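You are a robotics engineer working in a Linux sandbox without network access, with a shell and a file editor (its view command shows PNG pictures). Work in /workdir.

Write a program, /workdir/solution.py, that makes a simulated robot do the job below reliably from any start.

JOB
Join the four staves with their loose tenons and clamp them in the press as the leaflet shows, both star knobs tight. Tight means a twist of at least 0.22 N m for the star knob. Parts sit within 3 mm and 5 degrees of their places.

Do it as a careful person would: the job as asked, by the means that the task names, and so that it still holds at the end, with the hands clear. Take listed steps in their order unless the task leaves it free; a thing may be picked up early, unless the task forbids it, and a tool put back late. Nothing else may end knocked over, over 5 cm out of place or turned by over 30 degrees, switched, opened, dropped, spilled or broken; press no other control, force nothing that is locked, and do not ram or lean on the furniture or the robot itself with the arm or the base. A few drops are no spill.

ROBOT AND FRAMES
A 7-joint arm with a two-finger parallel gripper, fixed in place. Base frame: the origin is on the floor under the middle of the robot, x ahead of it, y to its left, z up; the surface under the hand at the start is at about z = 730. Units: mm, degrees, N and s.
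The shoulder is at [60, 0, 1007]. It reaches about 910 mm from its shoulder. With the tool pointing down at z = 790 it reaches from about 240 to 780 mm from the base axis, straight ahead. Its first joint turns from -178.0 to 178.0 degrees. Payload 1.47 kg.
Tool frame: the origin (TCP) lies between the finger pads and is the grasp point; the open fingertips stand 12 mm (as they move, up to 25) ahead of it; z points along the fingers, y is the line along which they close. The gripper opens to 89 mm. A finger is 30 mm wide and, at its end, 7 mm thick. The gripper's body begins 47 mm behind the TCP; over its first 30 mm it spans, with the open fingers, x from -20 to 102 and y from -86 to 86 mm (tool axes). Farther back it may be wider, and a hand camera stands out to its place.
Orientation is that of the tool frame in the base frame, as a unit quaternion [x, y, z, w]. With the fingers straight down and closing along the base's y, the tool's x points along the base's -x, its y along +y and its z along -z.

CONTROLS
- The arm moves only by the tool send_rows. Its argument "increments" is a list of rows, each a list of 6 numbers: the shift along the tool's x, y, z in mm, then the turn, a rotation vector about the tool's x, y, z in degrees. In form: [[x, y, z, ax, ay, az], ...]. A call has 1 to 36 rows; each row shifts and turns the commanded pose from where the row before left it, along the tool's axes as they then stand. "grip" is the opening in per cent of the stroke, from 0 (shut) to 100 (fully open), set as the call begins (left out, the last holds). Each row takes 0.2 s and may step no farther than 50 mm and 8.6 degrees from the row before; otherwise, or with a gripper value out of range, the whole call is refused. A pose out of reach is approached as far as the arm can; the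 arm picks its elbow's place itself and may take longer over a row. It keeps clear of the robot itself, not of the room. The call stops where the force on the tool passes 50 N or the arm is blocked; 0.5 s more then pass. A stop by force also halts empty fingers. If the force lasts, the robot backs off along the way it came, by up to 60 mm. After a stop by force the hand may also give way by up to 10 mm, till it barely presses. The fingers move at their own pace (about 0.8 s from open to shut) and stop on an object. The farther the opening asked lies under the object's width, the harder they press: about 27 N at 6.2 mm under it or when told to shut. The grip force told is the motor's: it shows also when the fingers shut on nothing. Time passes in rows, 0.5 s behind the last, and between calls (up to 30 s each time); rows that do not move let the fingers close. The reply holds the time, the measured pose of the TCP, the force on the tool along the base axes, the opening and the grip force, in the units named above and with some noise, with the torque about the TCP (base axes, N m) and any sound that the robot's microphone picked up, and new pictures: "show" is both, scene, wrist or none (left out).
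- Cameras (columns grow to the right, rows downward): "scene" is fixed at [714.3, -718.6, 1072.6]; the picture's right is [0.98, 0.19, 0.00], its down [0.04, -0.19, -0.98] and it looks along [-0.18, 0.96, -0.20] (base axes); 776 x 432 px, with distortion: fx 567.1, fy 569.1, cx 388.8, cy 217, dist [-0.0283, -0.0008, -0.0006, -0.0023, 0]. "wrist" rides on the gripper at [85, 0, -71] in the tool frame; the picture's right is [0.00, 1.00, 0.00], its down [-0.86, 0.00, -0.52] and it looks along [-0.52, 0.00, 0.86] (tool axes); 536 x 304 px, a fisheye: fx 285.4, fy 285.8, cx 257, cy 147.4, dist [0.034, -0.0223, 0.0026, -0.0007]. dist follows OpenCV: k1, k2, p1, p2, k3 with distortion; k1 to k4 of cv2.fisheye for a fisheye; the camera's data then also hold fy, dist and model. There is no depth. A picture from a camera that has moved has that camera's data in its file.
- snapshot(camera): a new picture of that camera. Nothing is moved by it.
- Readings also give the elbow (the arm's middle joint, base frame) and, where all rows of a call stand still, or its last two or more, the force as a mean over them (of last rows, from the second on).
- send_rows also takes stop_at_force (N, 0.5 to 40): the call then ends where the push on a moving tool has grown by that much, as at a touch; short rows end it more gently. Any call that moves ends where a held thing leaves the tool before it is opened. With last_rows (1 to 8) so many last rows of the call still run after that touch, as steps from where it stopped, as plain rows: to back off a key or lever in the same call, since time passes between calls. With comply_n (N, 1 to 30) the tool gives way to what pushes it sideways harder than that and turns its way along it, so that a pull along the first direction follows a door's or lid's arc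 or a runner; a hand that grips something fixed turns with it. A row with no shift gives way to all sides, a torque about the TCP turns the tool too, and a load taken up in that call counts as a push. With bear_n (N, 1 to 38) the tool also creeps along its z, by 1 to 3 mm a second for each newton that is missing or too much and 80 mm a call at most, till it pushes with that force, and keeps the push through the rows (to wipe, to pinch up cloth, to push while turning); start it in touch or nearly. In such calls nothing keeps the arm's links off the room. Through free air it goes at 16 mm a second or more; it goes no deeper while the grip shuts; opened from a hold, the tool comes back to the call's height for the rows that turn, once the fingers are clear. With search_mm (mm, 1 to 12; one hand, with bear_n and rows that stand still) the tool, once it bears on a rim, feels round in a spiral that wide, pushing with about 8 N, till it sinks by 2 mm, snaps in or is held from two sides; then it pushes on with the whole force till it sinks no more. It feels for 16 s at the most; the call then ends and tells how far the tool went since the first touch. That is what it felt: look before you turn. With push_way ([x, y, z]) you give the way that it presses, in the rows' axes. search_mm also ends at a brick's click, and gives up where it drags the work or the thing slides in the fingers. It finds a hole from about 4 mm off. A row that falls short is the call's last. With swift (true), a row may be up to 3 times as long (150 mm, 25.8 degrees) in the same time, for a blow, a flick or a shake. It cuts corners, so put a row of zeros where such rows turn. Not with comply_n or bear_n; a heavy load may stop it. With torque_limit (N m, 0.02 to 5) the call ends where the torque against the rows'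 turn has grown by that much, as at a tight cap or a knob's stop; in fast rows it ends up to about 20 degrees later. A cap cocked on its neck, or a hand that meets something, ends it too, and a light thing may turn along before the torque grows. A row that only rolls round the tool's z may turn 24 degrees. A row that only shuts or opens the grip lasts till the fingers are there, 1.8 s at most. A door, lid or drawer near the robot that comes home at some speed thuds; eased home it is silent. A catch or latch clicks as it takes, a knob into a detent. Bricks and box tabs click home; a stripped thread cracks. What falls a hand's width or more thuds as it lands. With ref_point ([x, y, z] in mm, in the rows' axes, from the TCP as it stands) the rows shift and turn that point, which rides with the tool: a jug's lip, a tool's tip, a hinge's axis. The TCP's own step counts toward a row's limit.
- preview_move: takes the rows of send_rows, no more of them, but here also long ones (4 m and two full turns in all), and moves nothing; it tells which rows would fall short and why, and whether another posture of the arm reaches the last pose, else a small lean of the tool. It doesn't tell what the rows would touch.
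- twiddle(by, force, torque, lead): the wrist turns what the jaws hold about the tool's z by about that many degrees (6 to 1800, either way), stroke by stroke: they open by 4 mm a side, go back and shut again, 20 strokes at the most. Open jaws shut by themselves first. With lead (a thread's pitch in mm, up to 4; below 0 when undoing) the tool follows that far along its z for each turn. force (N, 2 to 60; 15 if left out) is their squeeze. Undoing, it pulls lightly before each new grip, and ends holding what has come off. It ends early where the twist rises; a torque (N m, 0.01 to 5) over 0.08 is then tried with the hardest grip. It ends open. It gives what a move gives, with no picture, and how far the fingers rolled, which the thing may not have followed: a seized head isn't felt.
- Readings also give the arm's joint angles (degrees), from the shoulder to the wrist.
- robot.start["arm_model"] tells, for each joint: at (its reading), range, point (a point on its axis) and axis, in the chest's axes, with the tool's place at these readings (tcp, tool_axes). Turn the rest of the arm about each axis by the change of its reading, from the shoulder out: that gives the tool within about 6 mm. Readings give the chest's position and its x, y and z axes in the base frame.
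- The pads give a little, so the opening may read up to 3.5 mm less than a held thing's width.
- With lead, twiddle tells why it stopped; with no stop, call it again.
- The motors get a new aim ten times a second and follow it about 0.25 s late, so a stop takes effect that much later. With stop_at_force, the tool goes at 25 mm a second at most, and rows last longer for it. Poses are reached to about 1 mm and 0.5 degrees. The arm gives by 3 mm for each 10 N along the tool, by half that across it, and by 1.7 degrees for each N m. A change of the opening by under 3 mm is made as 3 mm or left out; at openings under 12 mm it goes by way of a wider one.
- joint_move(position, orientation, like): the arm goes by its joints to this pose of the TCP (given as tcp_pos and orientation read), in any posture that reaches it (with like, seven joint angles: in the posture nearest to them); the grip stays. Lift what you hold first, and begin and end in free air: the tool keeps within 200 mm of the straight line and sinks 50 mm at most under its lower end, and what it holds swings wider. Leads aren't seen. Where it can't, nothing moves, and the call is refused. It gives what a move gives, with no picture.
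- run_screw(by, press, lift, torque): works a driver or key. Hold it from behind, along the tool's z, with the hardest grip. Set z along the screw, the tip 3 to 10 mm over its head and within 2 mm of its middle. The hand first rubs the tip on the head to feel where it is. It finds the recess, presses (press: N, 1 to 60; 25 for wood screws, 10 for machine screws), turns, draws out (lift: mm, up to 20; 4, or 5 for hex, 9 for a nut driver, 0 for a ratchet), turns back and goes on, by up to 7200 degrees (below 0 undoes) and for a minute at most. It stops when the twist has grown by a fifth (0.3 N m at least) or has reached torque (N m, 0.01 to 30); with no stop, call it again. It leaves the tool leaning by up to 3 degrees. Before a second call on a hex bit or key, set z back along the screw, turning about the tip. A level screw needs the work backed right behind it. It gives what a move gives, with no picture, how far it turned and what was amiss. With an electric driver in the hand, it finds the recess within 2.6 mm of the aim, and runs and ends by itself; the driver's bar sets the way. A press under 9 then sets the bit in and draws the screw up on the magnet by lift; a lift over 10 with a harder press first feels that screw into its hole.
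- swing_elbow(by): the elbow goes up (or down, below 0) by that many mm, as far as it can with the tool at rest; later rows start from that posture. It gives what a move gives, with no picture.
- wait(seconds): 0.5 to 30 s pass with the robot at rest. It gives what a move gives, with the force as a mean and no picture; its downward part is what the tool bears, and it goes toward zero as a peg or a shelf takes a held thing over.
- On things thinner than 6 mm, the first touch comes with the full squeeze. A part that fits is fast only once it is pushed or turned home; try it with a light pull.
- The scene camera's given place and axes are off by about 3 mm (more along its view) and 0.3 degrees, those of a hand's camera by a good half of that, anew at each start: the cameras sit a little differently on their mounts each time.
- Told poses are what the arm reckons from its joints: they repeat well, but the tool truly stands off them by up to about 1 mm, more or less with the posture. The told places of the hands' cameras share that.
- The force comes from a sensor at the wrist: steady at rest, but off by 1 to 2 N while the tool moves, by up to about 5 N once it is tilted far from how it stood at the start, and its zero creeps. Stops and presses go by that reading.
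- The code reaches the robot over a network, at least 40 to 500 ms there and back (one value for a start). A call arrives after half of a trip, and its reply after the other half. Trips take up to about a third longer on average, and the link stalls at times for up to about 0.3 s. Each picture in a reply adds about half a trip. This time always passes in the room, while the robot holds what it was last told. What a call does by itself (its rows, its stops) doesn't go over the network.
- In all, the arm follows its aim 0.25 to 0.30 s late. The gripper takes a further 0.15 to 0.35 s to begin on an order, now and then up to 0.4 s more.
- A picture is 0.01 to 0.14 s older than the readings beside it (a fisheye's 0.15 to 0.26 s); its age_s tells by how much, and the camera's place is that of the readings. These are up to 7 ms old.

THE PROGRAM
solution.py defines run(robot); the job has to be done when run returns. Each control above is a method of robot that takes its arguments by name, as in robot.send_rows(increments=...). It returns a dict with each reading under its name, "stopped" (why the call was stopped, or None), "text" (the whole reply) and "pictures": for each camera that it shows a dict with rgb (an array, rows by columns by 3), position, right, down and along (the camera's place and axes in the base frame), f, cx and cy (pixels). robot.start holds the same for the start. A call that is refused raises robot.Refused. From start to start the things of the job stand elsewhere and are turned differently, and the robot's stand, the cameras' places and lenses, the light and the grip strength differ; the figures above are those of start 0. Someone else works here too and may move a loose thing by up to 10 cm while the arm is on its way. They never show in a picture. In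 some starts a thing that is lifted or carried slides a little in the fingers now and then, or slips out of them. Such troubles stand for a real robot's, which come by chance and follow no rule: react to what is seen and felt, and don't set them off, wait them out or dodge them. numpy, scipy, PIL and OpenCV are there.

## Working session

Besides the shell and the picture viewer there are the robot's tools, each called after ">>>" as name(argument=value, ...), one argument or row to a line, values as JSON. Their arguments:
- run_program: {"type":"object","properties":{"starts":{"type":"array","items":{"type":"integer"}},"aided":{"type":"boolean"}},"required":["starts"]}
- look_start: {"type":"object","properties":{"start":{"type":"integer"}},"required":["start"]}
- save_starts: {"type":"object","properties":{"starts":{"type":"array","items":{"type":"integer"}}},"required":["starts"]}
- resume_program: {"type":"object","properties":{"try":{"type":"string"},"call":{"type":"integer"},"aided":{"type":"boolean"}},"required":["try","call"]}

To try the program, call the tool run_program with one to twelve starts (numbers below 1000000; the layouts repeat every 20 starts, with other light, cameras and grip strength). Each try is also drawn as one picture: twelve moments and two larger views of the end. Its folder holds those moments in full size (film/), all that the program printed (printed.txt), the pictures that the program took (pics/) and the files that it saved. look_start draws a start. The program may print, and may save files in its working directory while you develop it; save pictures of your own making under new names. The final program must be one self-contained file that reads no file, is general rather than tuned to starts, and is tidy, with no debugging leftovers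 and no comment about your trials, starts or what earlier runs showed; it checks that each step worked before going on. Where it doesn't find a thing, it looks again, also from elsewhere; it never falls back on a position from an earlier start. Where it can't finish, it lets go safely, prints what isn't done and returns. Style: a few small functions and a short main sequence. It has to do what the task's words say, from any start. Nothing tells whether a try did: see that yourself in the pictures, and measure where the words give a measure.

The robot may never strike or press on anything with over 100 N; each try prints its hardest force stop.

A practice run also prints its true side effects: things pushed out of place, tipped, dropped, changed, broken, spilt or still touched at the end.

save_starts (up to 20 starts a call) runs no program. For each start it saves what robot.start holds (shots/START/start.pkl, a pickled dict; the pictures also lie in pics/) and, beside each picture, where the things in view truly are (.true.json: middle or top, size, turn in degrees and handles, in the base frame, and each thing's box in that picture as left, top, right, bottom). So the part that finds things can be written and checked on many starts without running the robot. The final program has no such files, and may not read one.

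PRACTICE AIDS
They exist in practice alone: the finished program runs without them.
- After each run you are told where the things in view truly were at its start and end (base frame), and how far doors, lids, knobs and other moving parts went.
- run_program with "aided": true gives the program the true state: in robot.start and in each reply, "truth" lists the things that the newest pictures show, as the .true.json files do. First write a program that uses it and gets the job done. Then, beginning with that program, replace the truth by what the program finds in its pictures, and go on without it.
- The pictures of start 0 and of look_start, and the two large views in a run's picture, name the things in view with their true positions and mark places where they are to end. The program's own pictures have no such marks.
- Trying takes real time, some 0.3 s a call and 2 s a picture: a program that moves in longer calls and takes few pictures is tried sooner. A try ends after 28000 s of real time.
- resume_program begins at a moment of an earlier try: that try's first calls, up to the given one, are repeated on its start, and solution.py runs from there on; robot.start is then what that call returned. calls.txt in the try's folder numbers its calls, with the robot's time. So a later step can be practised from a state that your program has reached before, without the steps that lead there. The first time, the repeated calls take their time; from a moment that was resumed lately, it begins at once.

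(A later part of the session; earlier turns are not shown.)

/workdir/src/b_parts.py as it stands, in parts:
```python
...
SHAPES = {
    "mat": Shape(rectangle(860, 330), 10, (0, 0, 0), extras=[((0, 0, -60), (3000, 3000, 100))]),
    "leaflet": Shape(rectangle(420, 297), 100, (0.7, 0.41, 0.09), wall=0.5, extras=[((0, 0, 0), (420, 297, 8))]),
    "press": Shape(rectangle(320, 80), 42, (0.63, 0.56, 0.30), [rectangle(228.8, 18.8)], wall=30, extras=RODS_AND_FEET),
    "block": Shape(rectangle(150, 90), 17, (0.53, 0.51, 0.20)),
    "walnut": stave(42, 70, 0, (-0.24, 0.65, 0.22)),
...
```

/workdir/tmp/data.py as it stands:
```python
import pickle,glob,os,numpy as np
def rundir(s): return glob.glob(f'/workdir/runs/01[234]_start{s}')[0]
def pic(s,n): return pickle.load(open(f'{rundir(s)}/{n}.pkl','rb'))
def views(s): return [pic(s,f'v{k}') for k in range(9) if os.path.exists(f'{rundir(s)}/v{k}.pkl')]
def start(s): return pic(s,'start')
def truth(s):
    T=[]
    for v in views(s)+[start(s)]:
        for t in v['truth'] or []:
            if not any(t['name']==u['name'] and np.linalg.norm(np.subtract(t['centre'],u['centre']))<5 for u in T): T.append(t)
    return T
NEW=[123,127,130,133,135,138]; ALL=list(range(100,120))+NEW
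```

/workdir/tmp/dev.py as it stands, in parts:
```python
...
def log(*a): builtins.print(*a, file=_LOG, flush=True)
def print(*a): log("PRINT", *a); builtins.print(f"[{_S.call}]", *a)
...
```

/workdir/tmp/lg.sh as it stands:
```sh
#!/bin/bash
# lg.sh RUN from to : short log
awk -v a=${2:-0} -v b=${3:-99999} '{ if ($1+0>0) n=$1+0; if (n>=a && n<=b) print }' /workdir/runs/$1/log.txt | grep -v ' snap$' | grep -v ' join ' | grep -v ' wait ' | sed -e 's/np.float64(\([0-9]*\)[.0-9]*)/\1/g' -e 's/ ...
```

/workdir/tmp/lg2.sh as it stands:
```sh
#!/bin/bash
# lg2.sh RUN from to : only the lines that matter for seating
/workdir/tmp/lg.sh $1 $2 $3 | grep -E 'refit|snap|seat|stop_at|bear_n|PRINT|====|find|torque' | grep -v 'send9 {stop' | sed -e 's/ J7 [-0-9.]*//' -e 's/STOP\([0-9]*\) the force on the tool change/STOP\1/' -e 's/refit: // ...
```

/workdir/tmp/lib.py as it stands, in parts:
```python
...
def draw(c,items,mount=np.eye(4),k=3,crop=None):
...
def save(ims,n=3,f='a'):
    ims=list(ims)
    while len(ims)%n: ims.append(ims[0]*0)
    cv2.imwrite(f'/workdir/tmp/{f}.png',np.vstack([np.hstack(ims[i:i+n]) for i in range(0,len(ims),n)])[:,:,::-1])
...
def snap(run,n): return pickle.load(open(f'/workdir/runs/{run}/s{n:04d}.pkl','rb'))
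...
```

```bash
cd /workdir; tmp/lg2.sh 016_start219 262 395 | grep -v '^beech' | grep -v ^block
```

```text
 264 snap tenon T[485 374 943] y135 t1 d[0.6 -0. 0.9]
press met 0.60 [540.6 317.2 781.6] y-44.9 t0 moved [-1.5 -0.5 -0. 0.4] T[541 315 854] y-45 t0 d[1.8 -1.3 93.4]
> seat tenon tool goal [485.4 372.3 912.5] @call 265
 266 send14 {stop_at_force: 8} t476 [485.6 371.9 911.6] e[0.2 -0.4 3.1] F[0 -0.6 3.8] M[-0.04 0.04 0.02] op5.9 
press met 0.56 [540.8 316.4 781.6] y-45.6 t0 moved [0.7 -0.4 -0. -0.7] T[541 315 854] y-45 t0 d[1.1 -0.9 93.4]
tenon met 0.38 [484.9 373.7 896.6] y-48 t0 moved [0. 0. -0. -2.4] T[483 374 882] y134 t0 d[-1.5 -1.2 0.4]
==== assemble (Step(part=tenon x=80 z=115),) @call 271
 289 snap tenon T[488 185 1044] y-47 t32 d[-0.6 0.3 0.8]
press met 0.68 [540.3 316.8 781.6] y-45.4 t0 moved [-0.7 -0.2 -0. 0.3] T[541 315 854] y-45 t0 d[1.8 -0.7 93.4]
 293 snap tenon T[596 259 943] y-46 t1 d[-0.2 -0.5 1.2]
press met 0.75 [542.2 315.7 781.6] y-44.9 t0 moved [1.5 0.4 -0. 0.7] T[541 315 854] y-45 t0 d[-0.3 -1.3 93.4]
> seat tenon tool goal [595.4 262.5 914. ] @call 294
 295 send14 {stop_at_force: 8} t518 [595.8 262.7 929.1] e[0.4 0.2 19.1] F[-0.3 0.2 0.9] M[-0.02 0.02 -0.02] op5.9 STOP11
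 296 send3 {bear_n: 12 search_mm: 4} t532 [598.4 266.7 913.2] e[2.6 4. -15.9] F[-0.1 -0.3 1.4] M[-0.07 0.06 -0.01] op5.9 STOP3 it sank and bears again or 
press met 0.54 [543.2 317. 781.6] y-45.4 t0 moved [-0.2 1.7 0. -0.4] T[541 315 854] y-45 t0 d[-0.1 -3. 93.4]
tenon met 0.69 [598.7 260.8 896.6] y-43 t0 moved [-1.1 0. -0. 2.4] T[597 260 882] y-44 t0 d[-0.7 -1.8 0.4]
==== assemble (Step(part=beech x=0 z=138),) @call 301
 313 send10 {stop_at_force: 8} t556 [262.7 467.5 780.9] e[0. 0.3 0.4] F[0.3 0 0] M[0 0.05 0.01] op40 
 319 snap beech T[401 277 1045] y-45 t0 d[-0.7 0.2 1.2]
press met 0.67 [541.3 317.8 781.6] y-44.6 t0 moved [-1.8 -0.8 0. 0.8] T[541 315 854] y-45 t0 d[1.7 -2.2 93.4]
> seat beech tool goal [543.1 317.1 922.9] @call 321
 322 send18 {stop_at_force: 8} t572 [544.2 317.7 937.3] e[1.1 0.6 18.4] F[-0.1 0.2 1] M[0 0.04 0] op18 STOP15
 323 send3 {bear_n: 12 search_mm: 4} t580 [542 316.3 931.1] e[-2.2 -1.4 -6.2] F[0.3 -0.2 0.6] M[0.01 0.06 0.01] op18 STOP3 it sank and bears again or 
 324 send3 {bear_n: 12 search_mm: 4} t597 [542.5 316.6 930.7] e[0.5 0.3 -0.4] F[0.7 -0.4 6.8] M[-0.09 0.06 -0.01] op18 
 326 send4 {stop_at_force: 8} t600 [542.7 316.5 930.9] e[0.7 0.2 2.8] F[0.2 -0.3 1.4] M[0.01 0.11 0] op18 STOP4
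 327 send3 {bear_n: 12 search_mm: 6} t617 [541.4 311.2 930.9] e[-1.3 -5.3 0. ] F[2.7 -1.8 7.5] M[0.07 0 0.09] op18 
 329 send5 {stop_at_force: 8} t620 [541 312.7 930.6] e[-1.7 -3.8 2.7] F[1.6 -0.5 9.8] M[0.02 -0.01 0.07] op18 
PRINT the beech did not go in
 334 send18 {stop_at_force: 5} t632 [254.5 428.4 780] e[-0.1 -0.1 5.1] F[-0.2 -0.7 1.3] M[0.14 -0.11 -0.01] op18 STOP18
 349 send10 {stop_at_force: 8} t653 [256.1 429.8 780.8] e[0.5 -0.2 0.3] F[0.2 0 0.3] M[0.01 0.03 0.01] op40.5 
 355 snap beech T[502 175 1045] y135 t0 d[-1.6 -0.6 0.5]
press met 0.68 [540.3 316.5 781.6] y-44.9 t0 moved [-1.7 -2.4 -0. 0.4] T[541 315 854] y-45 t0 d[1.5 -0.6 93.4]
> seat beech tool goal [543.4 316.8 922.9] @call 357
 358 send17 {stop_at_force: 8} t674 [544.6 316.3 931.1] e[1.2 -0.5 12.2] F[0.6 -0.5 0.9] M[0.04 0.05 0.02] op18 STOP16
 359 send3 {bear_n: 12 search_mm: 4} t692 [545.6 315.6 930.5] e[1. -0.7 -0.6] F[2.4 -1.1 6.5] M[-0.05 -0.02 0.04] op18 
 361 send4 {stop_at_force: 8} t694 [544.9 316.2 930.4] e[0.3 -0.1 2.3] F[1.2 -1.6 10.6] M[-0.02 0.16 -0.04] op18 
 362 send3 {bear_n: 12 search_mm: 4} t711 [544.5 316.7 930.3] e[-0.1 0.4 2.2] F[1.1 -1.5 7.2] M[-0.23 -0.01 -0.15] op18 
 364 send5 {stop_at_force: 8} t714 [544.3 318.3 930.4] e[-0.6 2.1 3. ] F[0.4 -0.9 8.6] M[0.12 0.25 -0.03] op18 
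 365 send3 {bear_n: 12 search_mm: 6} t731 [547 313.3 930.1] e[2.1 -2.9 2.7] F[0.6 1.2 7.4] M[-0.02 0.03 0.05] op18 
 367 send5 {stop_at_force: 8} t734 [546.1 314.8 929.6] e[1.8 -3.5 2.2] F[-0.4 -0.6 6.7] M[-0.1 0.05 -0.03] op18 
PRINT the beech did not go in
 372 send18 {stop_at_force: 5} t745 [254.8 428.3 779.9] e[-0.1 -0.5 5. ] F[0 -0.3 1.3] M[-0.04 0 -0.01] op18 STOP18
 387 send10 {stop_at_force: 8} t764 [255 429 781] e[0.4 0. 0.5] F[0.2 0.3 0.6] M[-0.05 0.03 0.01] op40.5 
 394 snap beech T[502 174 1045] y135 t0 d[-2.3 0.2 0.7]
press met 0.70 [540.2 316.5 781.6] y-44.8 t0 moved [-1.7 -2.5 -0. 0.6] T[541 315 854] y-45 t0 d[1.6 -0.5 93.4]
```

```bash
cd /workdir; n=$(grep -m1 '==== tighten' runs/016_start213/log.txt | sed 's/.*call //'); tmp/lg.sh 016_start213 $n $((n+75)) | grep -v 'send1 ' | cut -c1-220 | sed -e 's/\.0 / /g'
```

```text
refit: press met 0.36 [397.9 382.8 782.4] y-44.4 t0 moved [0.6 -0.2 0. -0. ] T[399 385 854.0] y-45 t0 d[-0.8 2.3 92.6]
refit: knob met 0.59 [495.6 287.7 983.4] y-43.2 t0 moved [-1.6 0.5 -0. 1.6] T[497 288 971.0] y-164 t0 d[0.8 1.1 -0.9]
==== tighten (Step(part=knob x=-138 z=201),) @call 508
refit: press met 0.62 [397.8 383.5 782.4] y-44.7 t0 moved [-0.5 0.4 -0. -0.3] T[399 385 854.0] y-45 t0 d[-0.2 1.9 92.6] (0.1s)
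 513 send2 {grip: 66} t861 [299.1 479.1 1082.0] e[-0.3 -0.3 -0.4] F[-0.8 0.3 -0.3] M[-0.02 -0.15 0.0] op59 J7 -131.3 
refit: knob met 0.60 [299.3 480.9 983.4] y-45.6 t0 moved [-1. 1. -0. -1.] T[300 482 971.0] y75 t0 d[-0.3 1.3 -0.9]
 516 send3 t863 [298.9 480.6 1032.6] e[-0.4 -0.3 0.2] F[-0.4 0.3 0.0] M[-0.02 -0.09 -0.01] op59 J7 -130.4 
 517 send10 {stop_at_force: 8} t866 [298.8 480.7 992.6] e[-0.5 -0.2 0.2] F[-0.5 -0.3 0.0] M[0.06 -0.1 0.0] op59 J7 -130.3 
 519 send17 {torque_limit: 0.35} t873 [299.6 480.7 992.1] e[0.3 -0.2 -0.3] F[-1.1 -0.3 3.4] M[-0.06 -0.12 0.04] op37.1 J7 165.8 
 521 send17 t878 [299.6 480.3 991.0] e[0.3 -0.6 -1.4] F[-1 -0.1 -0.1] M[0.04 -0.17 0.0] op55.1 J7 -130.4 
 523 send17 {torque_limit: 0.35} t884 [299.6 481.2 990.4] e[0.3 0.3 -2. ] F[-1.4 2.7 3.1] M[-0.11 -0.1 0.03] op37.1 J7 165.6 
 525 send17 t890 [299.2 480.2 989.6] e[-0.1 -0.7 -2.8] F[-1 -0.2 0.0] M[0.03 -0.16 0.0] op55.1 J7 -130.1 
 527 send17 {torque_limit: 0.35} t896 [299.3 480.8 989.1] e[-0. -0.1 -3.3] F[-1.4 0.1 3.8] M[-0.11 -0.09 0.03] op37.4 J7 166.1 
 529 send17 t901 [299.3 480.9 987.9] e[-0. 0. -4.5] F[-0.8 0 0.1] M[0.01 -0.13 -0.01] op55.4 J7 -130.4 
 531 send17 {torque_limit: 0.35} t907 [299.6 481.2 987.6] e[0.3 0.3 -4.8] F[-2 0.1 3.8] M[-0.05 -0.09 0.04] op37.1 J7 165.7 
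 533 send17 t912 [299.4 480.3 987.0] e[0.1 -0.6 -5.4] F[-1.1 -0.1 -0.1] M[0.04 -0.17 0.01] op56.2 J7 -129.6 
 535 send14 {torque_limit: 0.35} t918 [300.2 481.1 986.2] e[0.9 0.2 -6.2] F[0.3 0.8 3.1] M[-0.07 -0.07 0.03] op37.1 J7 106.5 
 537 send14 t923 [299.2 480.6 985.3] e[-0.1 -0.3 -7.1] F[-0.9 -0.1 0.3] M[0.05 -0.15 0.0] op56.2 J7 -130.1 
 539 send17 {torque_limit: 0.35} t929 [299.5 480.8 984.5] e[0.2 -0.1 -7.9] F[-1.3 -0.1 3.6] M[-0.05 -0.1 0.04] op37.1 J7 165.5 
 541 send17 t934 [299.1 480.8 983.9] e[-0.2 -0.1 -8.5] F[-0.8 0.2 -0.1] M[-0.02 -0.13 0.0] op56.2 J7 -130.3 
 543 send17 {torque_limit: 0.35} t940 [299.6 481 983.1] e[0.3 0.1 -9.3] F[-2 0.9 3.5] M[-0.04 -0.1 0.02] op37.1 J7 165.2 
 545 send17 t946 [299.3 480.5 983.0] e[-0. -0.4 -9.4] F[-1 0.2 0.1] M[-0.01 -0.14 0.0] op56.2 J7 -129.9 
 547 send14 {torque_limit: 0.35} t951 [299.8 481.4 982.4] e[0.5 0.5 -10. ] F[0.4 4.9 2.7] M[-0.09 -0.12 0.08] op37.4 J7 106.4 
 549 send14 t957 [299.5 480.4 980.9] e[0.2 -0.5 -11.5] F[-0.9 0.2 0.1] M[-0.01 -0.15 -0.01] op55.4 J7 -130.1 
 551 send17 {torque_limit: 0.35} t962 [297.7 480.9 980.3] e[-1.6 0. -12.1] F[-4.4 0.7 0.6] M[0 -0.14 0.05] op41 J7 49.4 STOP12 the torque grew by the amoun
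 553 send6 t966 [299.5 480.9 1050.2] e[1.7 0.1 0.1] F[-1.1 0.3 0.3] M[-0.03 -0.19 0.01] op56.2 J7 49.6 
 554 send2 t967 [297.4 480.6 1050.2] e[-0.4 -0.2 0.1] F[-0.6 0.5 -0.1] M[-0.05 -0.11 0.0] op56.2 J7 49.8 
==== tighten (Step(part=knob x=138 z=201),) @call 554
refit: press met 0.51 [397.8 383.1 782.4] y-44.6 t0 moved [-0.3 0.1 -0. -0.2] T[398 385 854.0] y-45 t0 d[-1.2 1.5 92.6] (0.1s)
 559 send2 {grip: 66} t979 [496.5 286.4 1082.4] e[0. 0.2 -0. ] F[-0.8 0.6 -0.1] M[-0.06 -0.13 -0.01] op58.7 J7 -162.3 
refit: knob met 0.35 [494.7 288.1 983.4] y-42.2 t0 moved [-2.6 0.1 -0. 2.5] T[497 289 980.0] y-164 t4 d[1.1 2.3 8.1]
 562 send3 t981 [494.3 288.2 1031.1] e[-0.4 0.1 -1.3] F[-1.1 0.3 -0.2] M[-0.04 -0.17 0.0] op58.7 J7 -164.4 
 563 send10 {stop_at_force: 8} t984 [494.7 288 992.3] e[0. -0.1 -0.1] F[-0.9 0 0.0] M[0.03 -0.14 0.0] op58.7 J7 -164.4 
 565 send17 {torque_limit: 0.35} t990 [494.7 287.7 991.6] e[0. -0.4 -0.8] F[-0.1 0 2.8] M[0.02 -0.17 0.0] op38.2 J7 134.4 
 567 send17 t996 [494.1 287.8 991.1] e[-0.6 -0.3 -1.3] F[-0.6 0.3 -0.1] M[-0.03 -0.11 0.0] op55.4 J7 -164 
 569 send17 {torque_limit: 0.35} t1002 [495.3 286.9 989.5] e[0.6 -1.2 -2.9] F[-0.3 -0.3 1.9] M[-0.06 -0.11 -0.01] op37.4 J7 133.8 
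 571 send17 t1008 [494.7 287.8 989.7] e[0. -0.3 -2.7] F[-0.8 0.1 -0.3] M[0 -0.14 0.0] op56.2 J7 -164.3 
 573 send17 {torque_limit: 0.35} t1014 [495.2 287.4 987.8] e[0.5 -0.7 -4.6] F[0.1 -1.5 2.1] M[-0.04 -0.15 -0.01] op37.4 J7 133.6 
 575 send17 t1019 [494.7 287.4 988.3] e[0. -0.7 -4.1] F[-0.8 0.2 0.2] M[-0.01 -0.15 -0.01] op56.2 J7 -163.5 
 577 send17 {torque_limit: 0.35} t1025 [494.9 287.4 986.3] e[0.2 -0.7 -6.1] F[0.5 -0.8 2.0] M[-0.05 -0.12 -0.01] op37.4 J7 134.2 
 579 send17 t1031 [494.6 287.5 986.7] e[-0.1 -0.6 -5.7] F[-0.5 0.3 0.0] M[-0.02 -0.09 0.0] op55.4 J7 -163.9 
 581 send17 {torque_limit: 0.35} t1037 [495 287.6 985.2] e[0.3 -0.5 -7.2] F[0.7 -1 1.6] M[0 -0.11 0.0] op37.1 J7 134 
 583 send17 t1042 [494.5 287.7 985.4] e[-0.2 -0.4 -7. ] F[-0.5 0.1 -0.3] M[0.01 -0.1 -0.02] op56.2 J7 -163.9 
```

View /workdir/runs/016_start213/film.png

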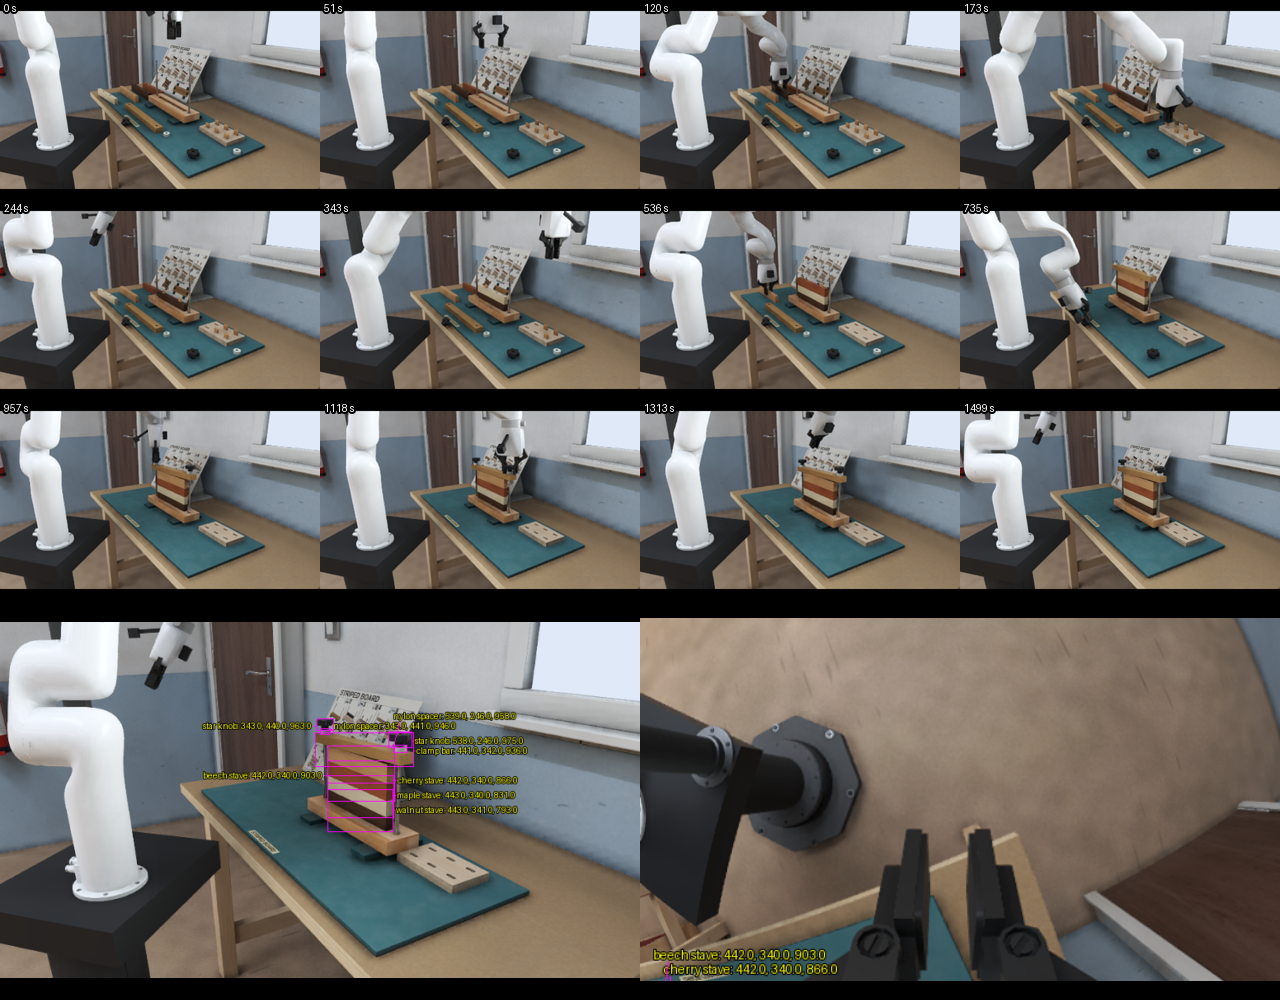

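```bash
cd /workdir; tmp/lg.sh 016_start213 583 680 | grep -v 'send1 ' | grep -v 'send1[47] t' | cut -c1-200 | sed -e 's/\.0 / /g'; for s in 200 201 214 215; do echo "== $s"; python - <<E
import re
j=None;tot=0
for l in open('/workdir/runs/016_start$s/log.txt'):
    if l.startswith('==== tighten'): print('\n',end=' '); tot=0
    m=re.search(r'J7 (\S+)',l)
    if m:
        if 'torque_limit' in l: tot+=float(m[1])-j; print(f"{tot:.0f}"+('T' if 'torque grew' in l else '')+'('+re.search(r'op(\S+)',l)[1]+')',end=' ')
        j=float(m[1])
print()
E
done
```

```text
 585 send17 {torque_limit: 0.35} t1048 [495.4 287.2 983.7] e[0.7 -0.9 -8.7] F[0.7 -0.9 2.1] M[-0.06 -0.12 -0.01] op37.1 J7 133.4 
 589 send17 {torque_limit: 0.35} t1060 [495 287.7 982.1] e[0.3 -0.4 -10.3] F[-0.6 -1.4 1.8] M[-0.03 -0.12 -0.01] op37.4 J7 134.3 
 593 send17 {torque_limit: 0.35} t1071 [495.1 287.8 981.2] e[0.4 -0.3 -11.2] F[0.3 -1.3 2.6] M[-0.04 -0.1 -0.01] op37.1 J7 134.3 
 597 send17 {torque_limit: 0.35} t1082 [495.3 287.3 979.9] e[0.6 -0.8 -12.5] F[0 -0.3 3.2] M[-0.09 -0.08 0.0] op37.1 J7 133.9 
 601 send17 {torque_limit: 0.35} t1094 [496.1 287.1 977.7] e[1.4 -1. -14.7] F[2.2 -0.3 1.6] M[-0.03 -0.11 -0.02] op37.4 J7 133.6 
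 605 send17 {torque_limit: 0.35} t1106 [495.8 287.1 977.8] e[1.1 -1. -14.6] F[0.7 -0.8 5.3] M[-0.06 -0.13 0.0] op37.1 J7 134.2 
 609 send17 {torque_limit: 0.35} t1118 [495.5 287.4 974.1] e[0.8 -0.7 -18.3] F[2.9 -0.5 0.7] M[-0.06 -0.08 0.06] op36.7 J7 134.7 
 613 send5 t1127 [492.2 287.7 1026.3] e[-3. 0.5 -23.7] F[-2.5 1.7 -18.5] M[-0.16 -0.12 -0.01] op38.9 J7 -163.5 
 614 send2 t1128 [498.1 286.8 1057.1] e[2.9 -0.4 7.1] F[-0.6 0.7 0.0] M[-0.08 -0.1 -0.01] op0 J7 -163.6 STOP2 the held thing left the tool
PRINT the hand was held up on its way
refit: press met 0.29 [398.6 382. 782.4] y-44.6 t0 moved [1.1 -0.1 -0. -0.2] T-
> locate press @call 618
refit: press met 0.11 [398.4 383.1 782.4] y-45 t0 moved [0.1 0.6 0. -0.5] T[442 342 856.0] y-45 t1 d[59.9 1.7 94.6] (0.1s)
find: press met 0.31 [164. 282.6 772.4] y-43.8 t0 T[442 342 856.0] y-45 t1 d[159.6 235.2 104.6] (1.1s)
find: press met 0.28 [57.6 602.3 782.4] y45 t0 T- (2.7s)
658 joint_move EXC it found no way there; nothing moved
PRINT a move was refused: it found no way there; nothing moved
refit: press met 0.32 [398.9 381.7 782.4] y-44.7 t0 moved [1.5 -0.1 -0. -0.3] T- (0.1s)
> locate press @call 661
refit: press met 0.13 [397.7 383.4 782.4] y-44.8 t0 moved [-0.5 0.3 0. -0.4] T[442 342 856.0] y-45 t1 d[60.6 1.9 94.6] (0.1s)
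find: press met 0.31 [164.2 282.2 772.4] y-44 t0 T[442 342 856.0] y-45 t1 d[158.3 236. 104.6] (1.5s)
find: press met 0.28 [57.3 602.1 782.4] y44.9 t0 T- (4.1s)
== 200

 298(37.1) 596(37.8) 894(37.1) 1192(37.1) 1490(37.8) 1788(37.1) 2086(37.1) 2300T(37.8) 
 233(37.8) 466(37.8) 699(38.1) 932(37.8) 1166(37.8) 1398(38.1) 1632(37.8) 1864(37.8) 2097(38.1) 2137T(38.1) 
 2T(37.8) 
 0T(38.1) 
== 201

 238(37.5) 477(37.2) 715(37.2) 954(37.5) 1192(37.5) 1430(37.5) 1669(37.5) 1907(37.2) 2145(37.2) 2355T(37.5) 
 293(37.2) 586(37.5) 880(37.2) 1174(37.2) 1468(37.5) 1762(37.2) 2056(37.2) 2116T(38.1) 
 2T(38.1) 
 2T(38.1) 
== 214

 300(37.2) 599(37.6) 899(37.2) 1199(37.2) 1499(37.6) 1799(37.2) 2099(37.2) 2399(37.6) 2459T(41.6) 
 301(37.2) 601(38.0) 901(37.6) 1202(37.6) 1502(37.6) 1803(37.2) 2103(37.6) 2404(37.6) 2704(37.2) 3004(36.8) 3304(37.6) 3603(36.8) 
== 215

 290(37.5) 581(37.2) 871(37.2) 1162(37.5) 1452(37.5) 1741(37.2) 2031(37.5) 2322(37.5) 2383T(40.8) 
 289(38.1) 577(37.5) 866(37.5) 1154(38.1) 1443(38.1) 1731(37.5) 2020(37.5) 2308(37.2) 2597(37.5) 2886(38.1) 3174(22.8) 3463(0.0) 
```

```bash
cd /workdir; tmp/lg.sh 016_start214 495 560 | grep -v '^> ' | cut -c1-190 | sed -e 's/\.0 / /g' -e 's/ J7 [-0-9.]*//' -e 's/ M\[[^]]*\]//' | head -36; echo;  tmp/lg.sh 016_start201 452 482 | grep -v '^> ' | cut -c1-190 | sed -e 's/\.0 / /g' -e 's/ J7 [-0-9.]*//' -e 's/ M\[[^]]*\]//'
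```

```text
refit: press met 0.56 [504.3 -11.3 781.9] y-90.1 t0 moved [0.2 0.2 -0. 0.1] T[505 -10 854.0] y-90 t0 d[-1.3 0.7 93.1]
refit: knob met 0.55 [505. 127.8 982.9] y-90.2 t0 moved [-1.1 0.5 -0. -0.2] T[505 128 971.0] y90 t0 d[-0.2 0. -0.4]
==== assemble (Step(part=knob x=138 z=201),) @call 496
find: knob met 0.71 [434.9 -338.7 762.8] y-88.6 t0 T[436 -338 752.0] y-28 t0 d[-0.7 1.2 0.7] (0.5s)
easiest_grasp: cost 0 face [0. 0. 1.] lean 0 at [-0. 0. 9.1] open 59 (0.2s)
 504 send6 {grip: 66} t778 [434.9 -338.3 862.3] e[0. 0.4 0.4] F[-0.3 -0.6 -0.5] op59.5 
refit: knob met 0.70 [435.7 -338.7 762.8] y-87.7 t0 moved [-0. 0.8 -0. 0.9] T[436 -338 752.0] y-28 t0 d[-0.7 0.4 0.7]
 507 send3 t780 [436.1 -338.7 812.2] e[0.4 -0. 0.3] F[-0.4 -0.3 -0.5] op59.5 
 508 send9 {stop_at_force: 8} t782 [436 -338.4 772.6] e[0.3 0.3 0.7] F[-0.2 -0.3 -0.4] op59.5 
 509 send1 {grip: 0.0} t784 [435.9 -338.4 772.6] e[0.2 0.3 0.7] F[-0.2 -0.2 -0.4] op37.2 
 510 send4 t786 [435.9 -338.9 792.7] e[0. -0.5 0.1] F[0 -0.3 -0.8] op37.2 
 511 send9 t788 [435.9 -338.1 1058.3] e[0. 0.8 0.5] F[-0.3 -0.5 -0.6] op37.2 
 514 snap knob T[374 60 1042.0] y-30 t0 d[-1.4 -0.2 6. ]
refit: press met 0.58 [504.1 -11.1 781.9] y-89.9 t0 moved [-0.3 -0.2 -0. 0.2] T[505 -10 854.0] y-90 t0 d[-1.1 0.9 93.1] (0.1s)
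 516 send4 t796 [504.2 -149.5 1052.4] e[0.1 -0.5 -0.2] F[0 -0.6 -0.6] op37.2 
 518 snap knob T[504 -148 1037.0] y-30 t0 d[-1.7 -0.2 5.9]
refit: press met 0.58 [503.3 -10.4 781.9] y-89.5 t0 moved [-0.9 -1.1 0. 0.6] T[505 -10 854.0] y-90 t0 d[-0.4 1.7 93.1] (0.1s)
 519 send2 t798 [504.6 -148.1 1037.8] e[0.1 -0. 0.2] F[-0.3 -0.7 -0.9] op37.2 
 520 send14 {stop_at_force: 8} t801 [504.8 -148.1 988.5] e[0.3 -0. -0.1] F[0.1 -0.5 -0.8] op37.2 
PRINT the knob did not go in
 521 send6 t803 [504.6 -148 1057.6] e[-0.2 0.1 -0.2] F[0 -0.2 -0.7] op37.2 
 523 send7 t808 [343.8 -371.1 832.8] e[0.2 -0. 0.2] F[-0.4 -0.2 -0.7] op37.2 
 524 send18 {stop_at_force: 5} t812 [343.9 -371.5 767.9] e[0.3 -0.4 1.3] F[0.5 -0.1 1.3] op37.2 
 525 send1 {grip: 57.52808988764045} t814 [343.5 -371.3 766.8] e[-0.1 -0.2 0.2] F[-0.3 -0.5 -0.5] op50.8 
 526 send4 t815 [343.3 -371 857.6] e[-0.2 0.1 0.8] F[-0.2 -0.4 -0.5] op50.8 
 527 send6 t817 [343.3 -371.3 1050.4] e[0. -0.3 0.3] F[-0.2 -0.6 -0.2] op50.8 
find: knob met 0.69 [342.7 -371.9 762.8] y-30.9 t0 T[344 -371 752.0] y-30 t0 d[0.7 1.4 0.7] (1.3s)
easiest_grasp: cost 0 face [0. 0. 1.] lean 0 at [-0. 0. 9.1] open 59 (0.4s)
 535 send6 {grip: 66} t832 [342.4 -372.1 861.5] e[-0.3 -0.2 -0.4] F[-0.1 -0.5 -0.3] op58.8 
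refit: knob met 0.66 [343.3 -372.1 762.8] y-30.1 t0 moved [0.7 0.2 -0. 0.9] T[344 -371 752.0] y-30 t0 d[0. 1.3 0.7]
 538 send3 t834 [343.2 -371.9 812.3] e[-0.1 0.2 0.4] F[-0.2 -0.4 -0.3] op58.8 
 539 send10 {stop_at_force: 8} t837 [343.4 -372.1 772.8] e[0.1 -0. 0.9] F[-0.3 -0.5 -0.4] op58.8 
 540 send1 {grip: 0.0} t839 [343.5 -372.3 773.0] e[0.2 -0.2 1.1] F[-0.3 -0.5 -0.3] op37.6 
 541 send5 t840 [343.6 -372.4 793.7] e[0.1 -0.1 0.7] F[0 -0.6 -0.9] op37.6 
 542 send9 t843 [343.6 -372.2 1059.6] e[0. 0.2 1.4] F[-0.1 -0.6 -0.5] op37.6 
 545 snap knob T[373 59 1038.0] y-90 t1 d[-0.9 0.4 1.1]

refit: press met 0.65 [453.5 40. 782.5] y-90.2 t0 moved [-0.5 0.1 -0. 0.2] T[455 40 854.0] y-90 t0 d[0. 1.5 92.5]
refit: knob met 0.61 [453.8 177.4 983.5] y-90.2 t0 moved [0.6 -0.2 -0. 0.3] T[455 178 971.0] y-30 t0 d[-0.6 1.2 -1. ]
==== assemble (Step(part=knob x=138 z=201),) @call 452
find: knob met 0.70 [561.5 -371.3 763.5] y-99.9 t0 T[563 -371 752.0] y-100 t0 d[-0.6 1.4 0. ] (1.3s)
easiest_grasp: cost 0 face [0. 0. 1.] lean 0 at [-0. 0. 9.1] open 59 (0.3s)
 460 send6 {grip: 66} t844 [562 -371 862.4] e[0.5 0.3 -0.1] F[0.2 0.4 0.3] op59.2 
refit: knob met 0.68 [561.9 -371.9 763.5] y-100.8 t0 moved [0.5 0.5 -0. -1. ] T[563 -371 752.0] y-100 t0 d[-1.1 0.9 0. ]
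 463 send3 t847 [562.5 -372.4 813.1] e[0.6 -0.5 0.6] F[0.3 0.1 0.1] op59.2 
 464 send9 {stop_at_force: 8} t850 [561.6 -371.8 772.8] e[-0.3 0.1 0.3] F[0.2 0.6 0.3] op59.2 
 465 send1 {grip: 0.0} t851 [561.7 -371.8 773.1] e[-0.2 0.1 0.6] F[0.3 0.5 0.3] op37.5 
 466 send4 t853 [562 -371.7 793.8] e[0.3 0.1 0.7] F[0.4 0.3 0.1] op37.5 
 467 send9 t856 [561.7 -371.8 1058.4] e[-0.3 -0.1 0.8] F[0.4 0.4 -0.4] op37.5 
 470 snap knob T[324 112 1041.0] y-90 t0 d[-1.2 -0.2 4.5]
refit: press met 0.67 [453.7 39.5 782.5] y-90.1 t0 moved [0.5 0.2 -0. 0.1] T[455 40 854.0] y-90 t0 d[-0.5 1.3 92.5] (0.1s)
 472 send4 t865 [452.8 -97 1053.0] e[-0.1 0.9 -0.1] F[0.3 0.3 0.0] op37.5 
 474 snap knob T[453 -96 1037.0] y-90 t1 d[-1. 0.2 5.2]
refit: press met 0.69 [453.9 40.1 782.5] y-90.3 t0 moved [-0. 0.5 0. -0.1] T[455 40 854.0] y-90 t0 d[0.1 1.1 92.5] (0.1s)
 475 send2 t868 [453.4 -97.9 1037.9] e[0.2 -0.1 -0.2] F[0.3 0.5 -0.1] op37.5 
 476 send14 {stop_at_force: 8} t872 [454.2 -98 995.0] e[1. -0.2 5.9] F[0.2 0 0.1] op37.5 STOP14 the force on the tool change
 477 send1 {grip: 57.86516853932584} t873 [454.3 -98 995.0] e[0.1 0. 0. ] F[0.2 0.3 0.2] op51.1 
 478 send4 t875 [453.8 -97.6 1085.6] e[-0.4 0.2 0.6] F[-0.3 0.3 -0.2] op51.1 
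refit: press met 0.33 [453.8 38.8 782.5] y-90.2 t0 moved [1.3 -0.2 0. 0.1] T[455 40 854.0] y-90 t0 d[-1.2 1.2 92.5] (0.1s)
refit: knob met 0.63 [453.9 -98.7 983.5] y-91 t0 moved [-0.5 0.7 -0. -0.8] T[455 -98 971.0] y-89 t0 d[-0.7 1.1 -1. ]
==== tighten (Step(part=knob x=-138 z=201),) @call 480
```

```bash
cd /workdir/tmp; cat > h1.py <<'E'
from lib import *
ims=[]
for s,n in((214,518),(214,514),(214,545),(201,219),(201,215),(205,273),(210,331),(203,356),(203,385),(219,293),(200,150),(215,465)):
    c=snap(f'016_start{s}',n); pose=c['tool']@inv(c['hold'])
    im=draw(c,[(SHAPES[c['held']],pose)],c['mount'],k=1.4)
    im=np.ascontiguousarray(im[:,200:520]); cv2.putText(im,f"{s} {n} {c['held']}",(5,15),0,.5,(255,255,0),1); ims.append(im)
save(ims,4)
E
python h1.py
```

```text
(no output)
```

View /workdir/tmp/a.png

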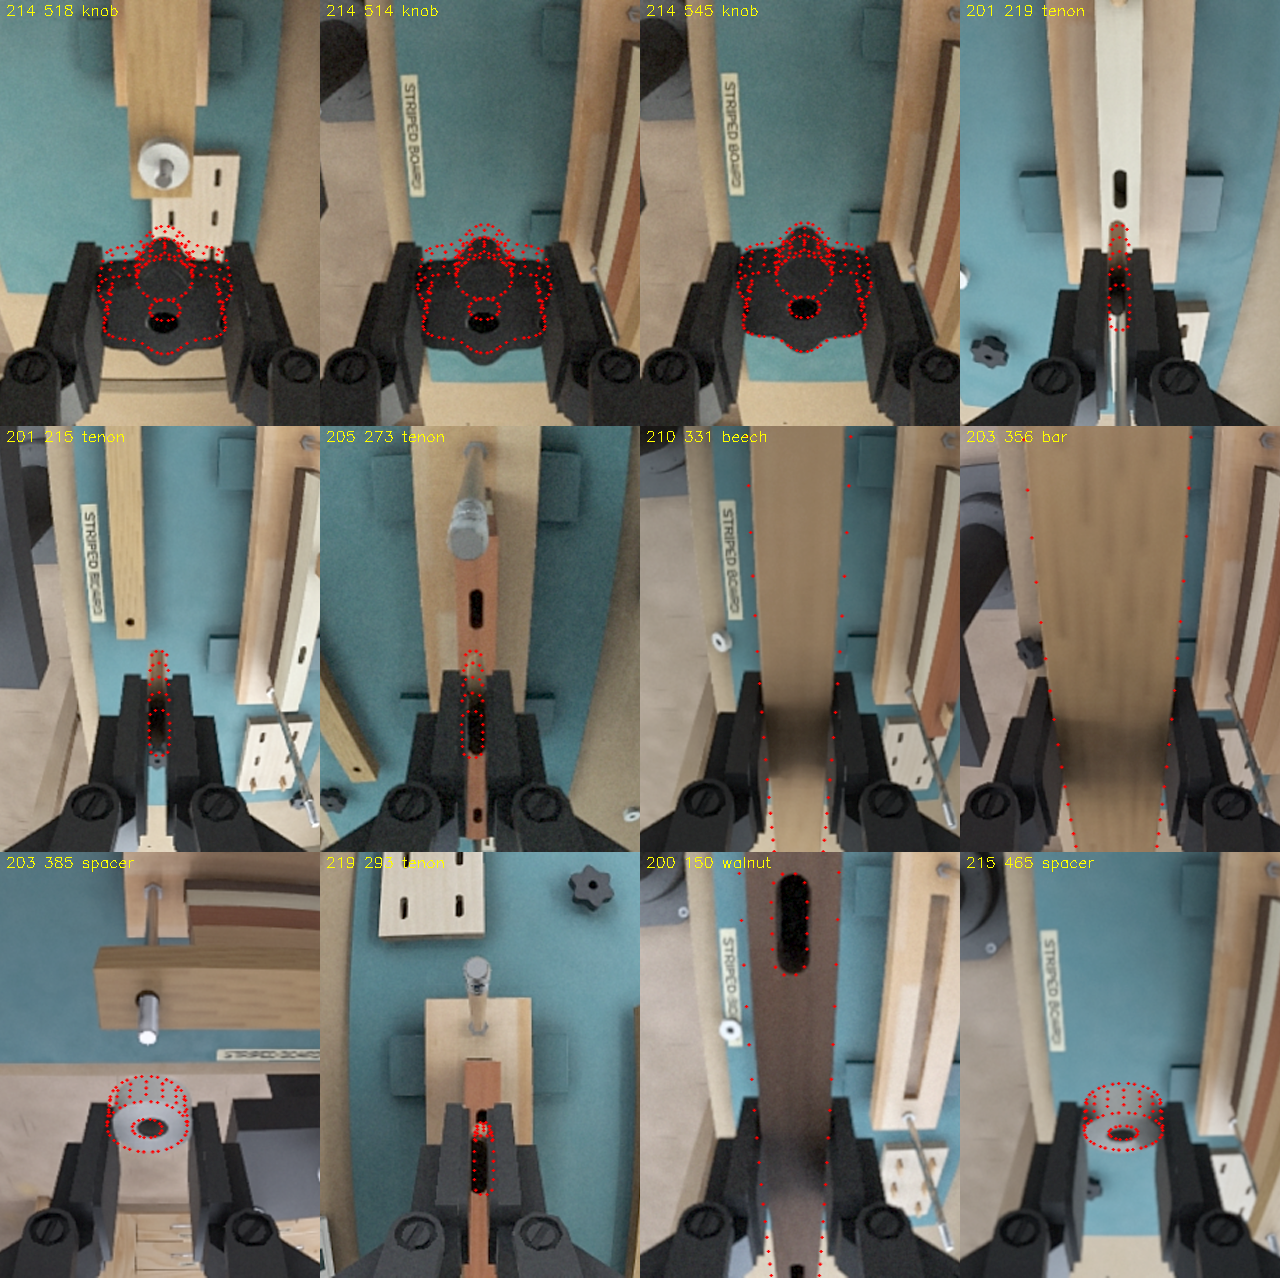

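```bash
cd /workdir; f() { tmp/lg.sh $1 $2 $3 | grep -v '^> ' | cut -c1-200 | sed -e 's/\.0 / /g' -e 's/ J7 [-0-9.]*//' -e 's/ M\[[^]]*\]//'; echo; }; grep -h -B1 slipped runs/01[56]_*/log.txt | grep -v PRINT | grep -v '^--' | cut -c1-110; n=$(grep -m1 -n 'knob' runs/016_start211/printed.txt); echo $n; grep -E '====|PRINT' runs/016_start211/log.txt | tail -14 | cut -c1-100
```

```text
  File "solution.py", line 438, in read
    raise Trouble(f"the {name} slipped out of the fingers")
<run_path>.Trouble: the bar slipped out of the fingers
  147 send9  t292 [329.1, 179.7, 1025.1] e[ -0.7   1.1 -37.7] F[0.3, 0.1, -0.6] M[-0.01, 0.04, -0.01] op0.0 J3
  404 send9  t794 [473.7, 216.4, 1066.8] e[-0.4 -0.5  0.9] F[-0.4, -0.4, 0.4] M[0.03, -0.07, 0.02] op0.0 J3 18
  454 send9  t872 [482.0, 139.6, 1066.4] e[ -1.1  -0.4 -80.2] F[0.0, -0.4, 0.3] M[0.01, 0.02, 0.05] op0.0 J3 2
  475 send9  t859 [725.9, -464.2, 961.4] e[  32.3  -23.2 -100.2] F[-0.3, 1.0, 0.1] M[-0.13, -0.04, -0.07] op0.
  153 send9  t254 [339.6, 293.5, 921.1] e[  -0.1   -0.8 -140.8] F[0.2, 0.3, 0.2] M[-0.06, 0.04, 0.01] op0.0 J3
1:[430] the fingers did not close on the knob properly
==== assemble (Step(part='knob', x=138, z=201),) @call 460
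PRINT the knob slipped out of the fingers
PRINT the hand cannot get at the knob
PRINT the knob is nowhere to be seen
PRINT the hand cannot get at the knob
PRINT the knob is nowhere to be seen
PRINT the hand cannot get at the knob
PRINT the hand cannot get at the knob
PRINT the knob is nowhere to be seen
PRINT not done: assemble knob
PRINT not done: tighten knob
PRINT not done: tighten knob
PRINT not done: tighten knob
PRINT not done: tighten knob
```

```bash
cd /workdir; cat > tmp/lg3.sh <<'E'
#!/bin/bash
/workdir/tmp/lg.sh $1 $2 $3 | grep -v '^> ' | sed -e 's/\.0 / /g' -e 's/\.0\]/]/g' -e 's/ J7 [-0-9.]*//' -e 's/ M\[[^]]*\]//' -e 's/ ([0-9.]*s)//' -e 's/STOP\([0-9]*\) the force on the tool change/STOP\1/' -e 's/ e\[[^]]*\]//' -e 's/{grip: \([0-9]*\)[.0-9]*}/g\1/'| cut -c1-170
E
chmod +x tmp/lg3.sh; tmp/lg3.sh 016_start211 416 432; tmp/lg3.sh 016_start211 460 540 | head -30;  echo; tmp/lg3.sh 016_start210 392 470 | head -64
```

```text
refit: press met 0.60 [505.5 -61. 781.3] y-89.9 t0 moved [0.2 -0.1 0. 0.1] T[505 -60 854] y-90 t0 d[-1. -0.5 93.7]
refit: spacer met 0.56 [505.5 -199.4 951.3] y-89.7 t0 moved [0.4 -0.4 0. 0.2] T[506 -198 947] y-92 t0 d[-1.4 0.5 0.7]
==== assemble (Step(part=knob x=-138 z=201),) @call 417
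find: knob met 0.68 [420.8 -459. 762.3] y-60.2 t0 T[421 -458 752] y-60 t0 d[-0.7 0.6 1.2]
easiest_grasp: cost 0 face [0. 0. 1.] lean 0 at [-0. 0. 9.1] open 59
 425 send6 g66 t773 [420.3 -459.3 861.6] F[-0.6 0 -0.6] op58.9 
refit: knob met 0.68 [420.8 -459.4 762.3] y-60.2 t0 moved [0.3 -0.2 -0. 0. ] T[421 -458 752] y-60 t0 d[-1.1 0.9 1.2]
 428 send3 t776 [420.7 -459.6 811.1] F[-0.5 0.1 -0.6] op58.9 
 429 send9 {stop_at_force: 8} t779 [420.6 -459.4 770.8] F[-0.5 0.2 -0.5] op58.9 
 430 send1 g0 t781 [420.6 -459.5 771.1] F[-0.5 0.2 -0.3] op0 
PRINT the fingers did not close on the knob properly
 431 send1 g15 t782 [420.6 -459.5 771.1] F[-0.4 0.3 -0.4] op13.9 
 432 send9 t785 [420.8 -459.6 1050.5] F[-0.4 0.3 -0.7] op13.9 
refit: press met 0.58 [504.8 -61.5 781.3] y-89.9 t0 moved [-0.3 -0.2 0. 0.1] T[505 -60 854] y-90 t0 d[-1.5 0.2 93.7]
refit: knob met 0.57 [504.2 76.4 982.3] y-89.7 t0 moved [0.1 -0.4 -0. 0.2] T[505 78 971] y-90 t0 d[-1.6 0.8 0.2]
==== assemble (Step(part=knob x=138 z=201),) @call 460
find: knob met 0.80 [730.4 -465.7 752.3] y-30.2 t0 T[731 -465 741] y92 t0 d[0.2 0.9 0.2]
easiest_grasp: cost 7.5 face [0. 0. 1.] lean 30 at [-4. 0. 13.3] open 59
 468 send8 g66 t848 [710.5 -452.4 855.8] F[0.1 1 -0.5] op59.7 
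refit: knob met 0.65 [730.1 -465.8 752.3] y-28.9 t0 moved [-0.2 -0.3 -0. 1.4] T[731 -465 741] y92 t0 d[0.4 1.2 0.2]
 471 send3 t851 [726.1 -464 805.1] F[-0.1 0.8 -0.9] op59.7 
 472 send9 {stop_at_force: 8} t854 [726.2 -464.1 765.4] F[0 0.8 -0.6] op59.7 
 473 send1 g0 t855 [726.3 -464.1 765.9] F[-0.1 0.8 -0.6] op37.7 
 474 send4 t857 [726.4 -463.9 786.4] F[0 1 -0.9] op37.7 
 475 send9 t859 [725.9 -464.2 961.4] F[-0.3 1 0.1] op0 STOP6 the held thing left the tool
PRINT the knob slipped out of the fingers
 476 send1 g15 t860 [726 -464.2 961.5] F[0 1 -0.5] op13.9 
 477 send6 t862 [709.4 -453.2 1054.7] F[0 1.3 -0.7] op13.9 
find: knob met 0.82 [728.4 -603.6 752.7] y-118.3 t46.2 T[736 -600 744] y61 t45 d[0.3 -0.4 -0.5]
easiest_grasp: None
easiest_grasp: None
easiest_grasp: None
easiest_grasp: None
easiest_grasp: None
PRINT the hand cannot get at the knob
find: knob met 0.42 [797.4 -689.7 748.7] y-141.4 t116.8 T[736 -600 744] y61 t45 d[-1.5 69.6 95.1]
find: knob met 0.38 [785.1 -707.2 749.7] y-53.5 t91.9 T[736 -600 744] y61 t45 d[-52.8 -104.1 -6.2]
find: knob met 0.31 [248.6 -299.5 749.5] y-97.8 t85.2 T[505 78 971] y-90 t0 d[-393.7 -209.7 -230. ]
find: knob met 0.26 [252. -214.9 749.3] y-78.4 t92.5 T[505 78 971] y-90 t0 d[-308.4 -126.5 -284.9]

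refit: beech met 0.72 [473. 218. 778.] y-90.1 t0 moved [1.7 -0.1 0. -0.1] T[474 218 759] y-90 t0 d[0. 1. 0.]
darkness_of_holes: 0.00
easiest_grasp: cost 0 face [0. 0. 1.] lean 0 at [-0. 0. 2.9] open 40
 397 send6 g44 t783 [473.2 217.6 870.3] F[0 -0.6 0.2] op40.3 
refit: beech met 0.85 [473.1 217.7 778. ] y-90.1 t0 moved [0.4 0.1 0. -0.1] T[474 218 759] y-90 t0 d[-0.3 0.9 0. ]
 400 send3 t786 [473.5 217.3 820.4] F[-0.3 -0.6 0.5] op40.3 
 401 send10 {stop_at_force: 8} t788 [473.4 217.2 780.8] F[-0.3 -0.5 0.4] op40.3 
 402 send1 g0 t790 [473.4 217.2 780.7] F[-0.4 -0.5 0.4] op18.1 
 403 send4 t791 [474.1 216.9 800.9] F[-0.2 -0.3 -0.8] op18.1 
 404 send9 t794 [473.7 216.4 1066.8] F[-0.4 -0.4 0.4] op0 STOP9 the held thing left the tool
PRINT the beech slipped out of the fingers
 405 send1 g15 t795 [473.7 216.5 1066.7] F[-0.2 -0.5 0.3] op14.1 
refit: beech met 0.02 [473.4 217.8 778. ] y-90.4 t0 moved [-0.1 0.3 0. -0.2] T[571 211 749] y-95 t90 d[6.2 97.6 -10. ]
find: beech met 0.69 [589.5 209.1 749. ] y85.5 t90 T[571 211 749] y-95 t90 d[0.4 0. 0.4]
darkness_of_holes: 0.00
darkness_of_holes: -0.01
easiest_grasp: None
easiest_grasp: None
easiest_grasp: cost 11.2 face [0. 1. -0.] lean 45 at [6.4 0. 10.6] open 60
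 419 send6 g67 t819 [570.5 203.8 858.3] F[-0.1 -0.1 0.5] op60.3 
refit: beech met 0.79 [589.3 208.8 749. ] y85.4 t90 moved [-0.3 0. -0.2 -0. ] T[571 211 749] y-95 t90 d[0.7 -0. 0.6]
 422 send2 t821 [570.4 203.8 808.3] F[-0.4 -0.1 0.3] op60.3 
 423 send10 {stop_at_force: 8} t824 [570.6 203.8 769.3] F[-0.4 -0.3 0.3] op60.3 
 424 send1 g0 t826 [570.6 203.8 769.4] F[-0.4 -0.7 0.7] op38.1 
 425 send4 t827 [570.6 203.7 789.5] F[-0.2 -0.4 -0.7] op38.1 
 426 send9 t830 [570.6 203.1 1054.8] F[-0.4 -0.2 -0.8] op38.1 
 427 send3 t832 [571 202.8 1115.3] F[-0.4 -0.2 -0.6] op38.1 
 429 send7 t836 [510.2 162.3 920.5] F[-0.2 -0.7 -0.5] op38.1 
 430 send18 {stop_at_force: 5} t840 [510.4 161.6 862.1] F[-0.6 -0.6 1.3] op38.1 STOP18
 431 send1 g58 t842 [510.4 161.6 862] F[-0.4 -0.7 0.6] op51.4 
 432 send4 t843 [510.5 179.3 944.2] F[-0.4 -0.6 0.7] op51.4 
 433 send6 t845 [510.6 179.4 1057.2] F[-0.2 -0.5 0.5] op51.4 
refit: beech met 0.77 [528.6 141.1 854. ] y48.5 t90 moved [0. -0.6 -0.2 0. ] T[510 142 855] y180 t90 d[-1. 0.7 0.4]
easiest_grasp: cost 11.2 face [0. 0. 1.] lean 45 at [7. 0. 6.2] open 40
 447 send4 g44 t862 [484.2 140.7 951.1] F[-0.1 -0.4 0.6] op39.6 
refit: beech met 0.63 [490.6 141. 854. ] y57.3 t90 moved [-0. 0.6 0. -0. ] T[510 142 855] y180 t90 d[-1. -1.8 -0.4]
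 450 send2 t865 [484.3 140.5 900.8] F[-0.1 -0.2 0.6] op39.6 
 451 send9 {stop_at_force: 8} t867 [483.8 140.9 861.4] F[-0.3 -0.4 0.6] op39.6 
 452 send1 g0 t868 [483.8 141 861.5] F[0 0 0.6] op18.1 
 453 send4 t870 [483.1 140 882.1] F[0 -0.4 -0.6] op18.1 
 454 send9 t872 [482 139.6 1066.4] F[0 -0.4 0.3] op0 STOP6 the held thing left the tool
PRINT the beech slipped out of the fingers
 455 send1 g15 t873 [482 139.6 1066.7] F[0 -0.1 0.4] op14.1 
refit: beech met 0.22 [486.1 138.7 854. ] y70.4 t90 moved [-0. 2.5 4.3 -0. ] T[500 139 855] y-1 t90 d[-1. -0.7 5.2]
find: beech met 0.43 [357.2 -114.2 800. ] y-88.9 t0 T[500 139 855] y-1 t90 d[-250.4 147.7 74. ]
find: beech met 0.49 [327.3 -139.5 771. ] y-90.4 t90 T[500 139 855] y-1 t90 d[-279.7 84. -151.7]
```

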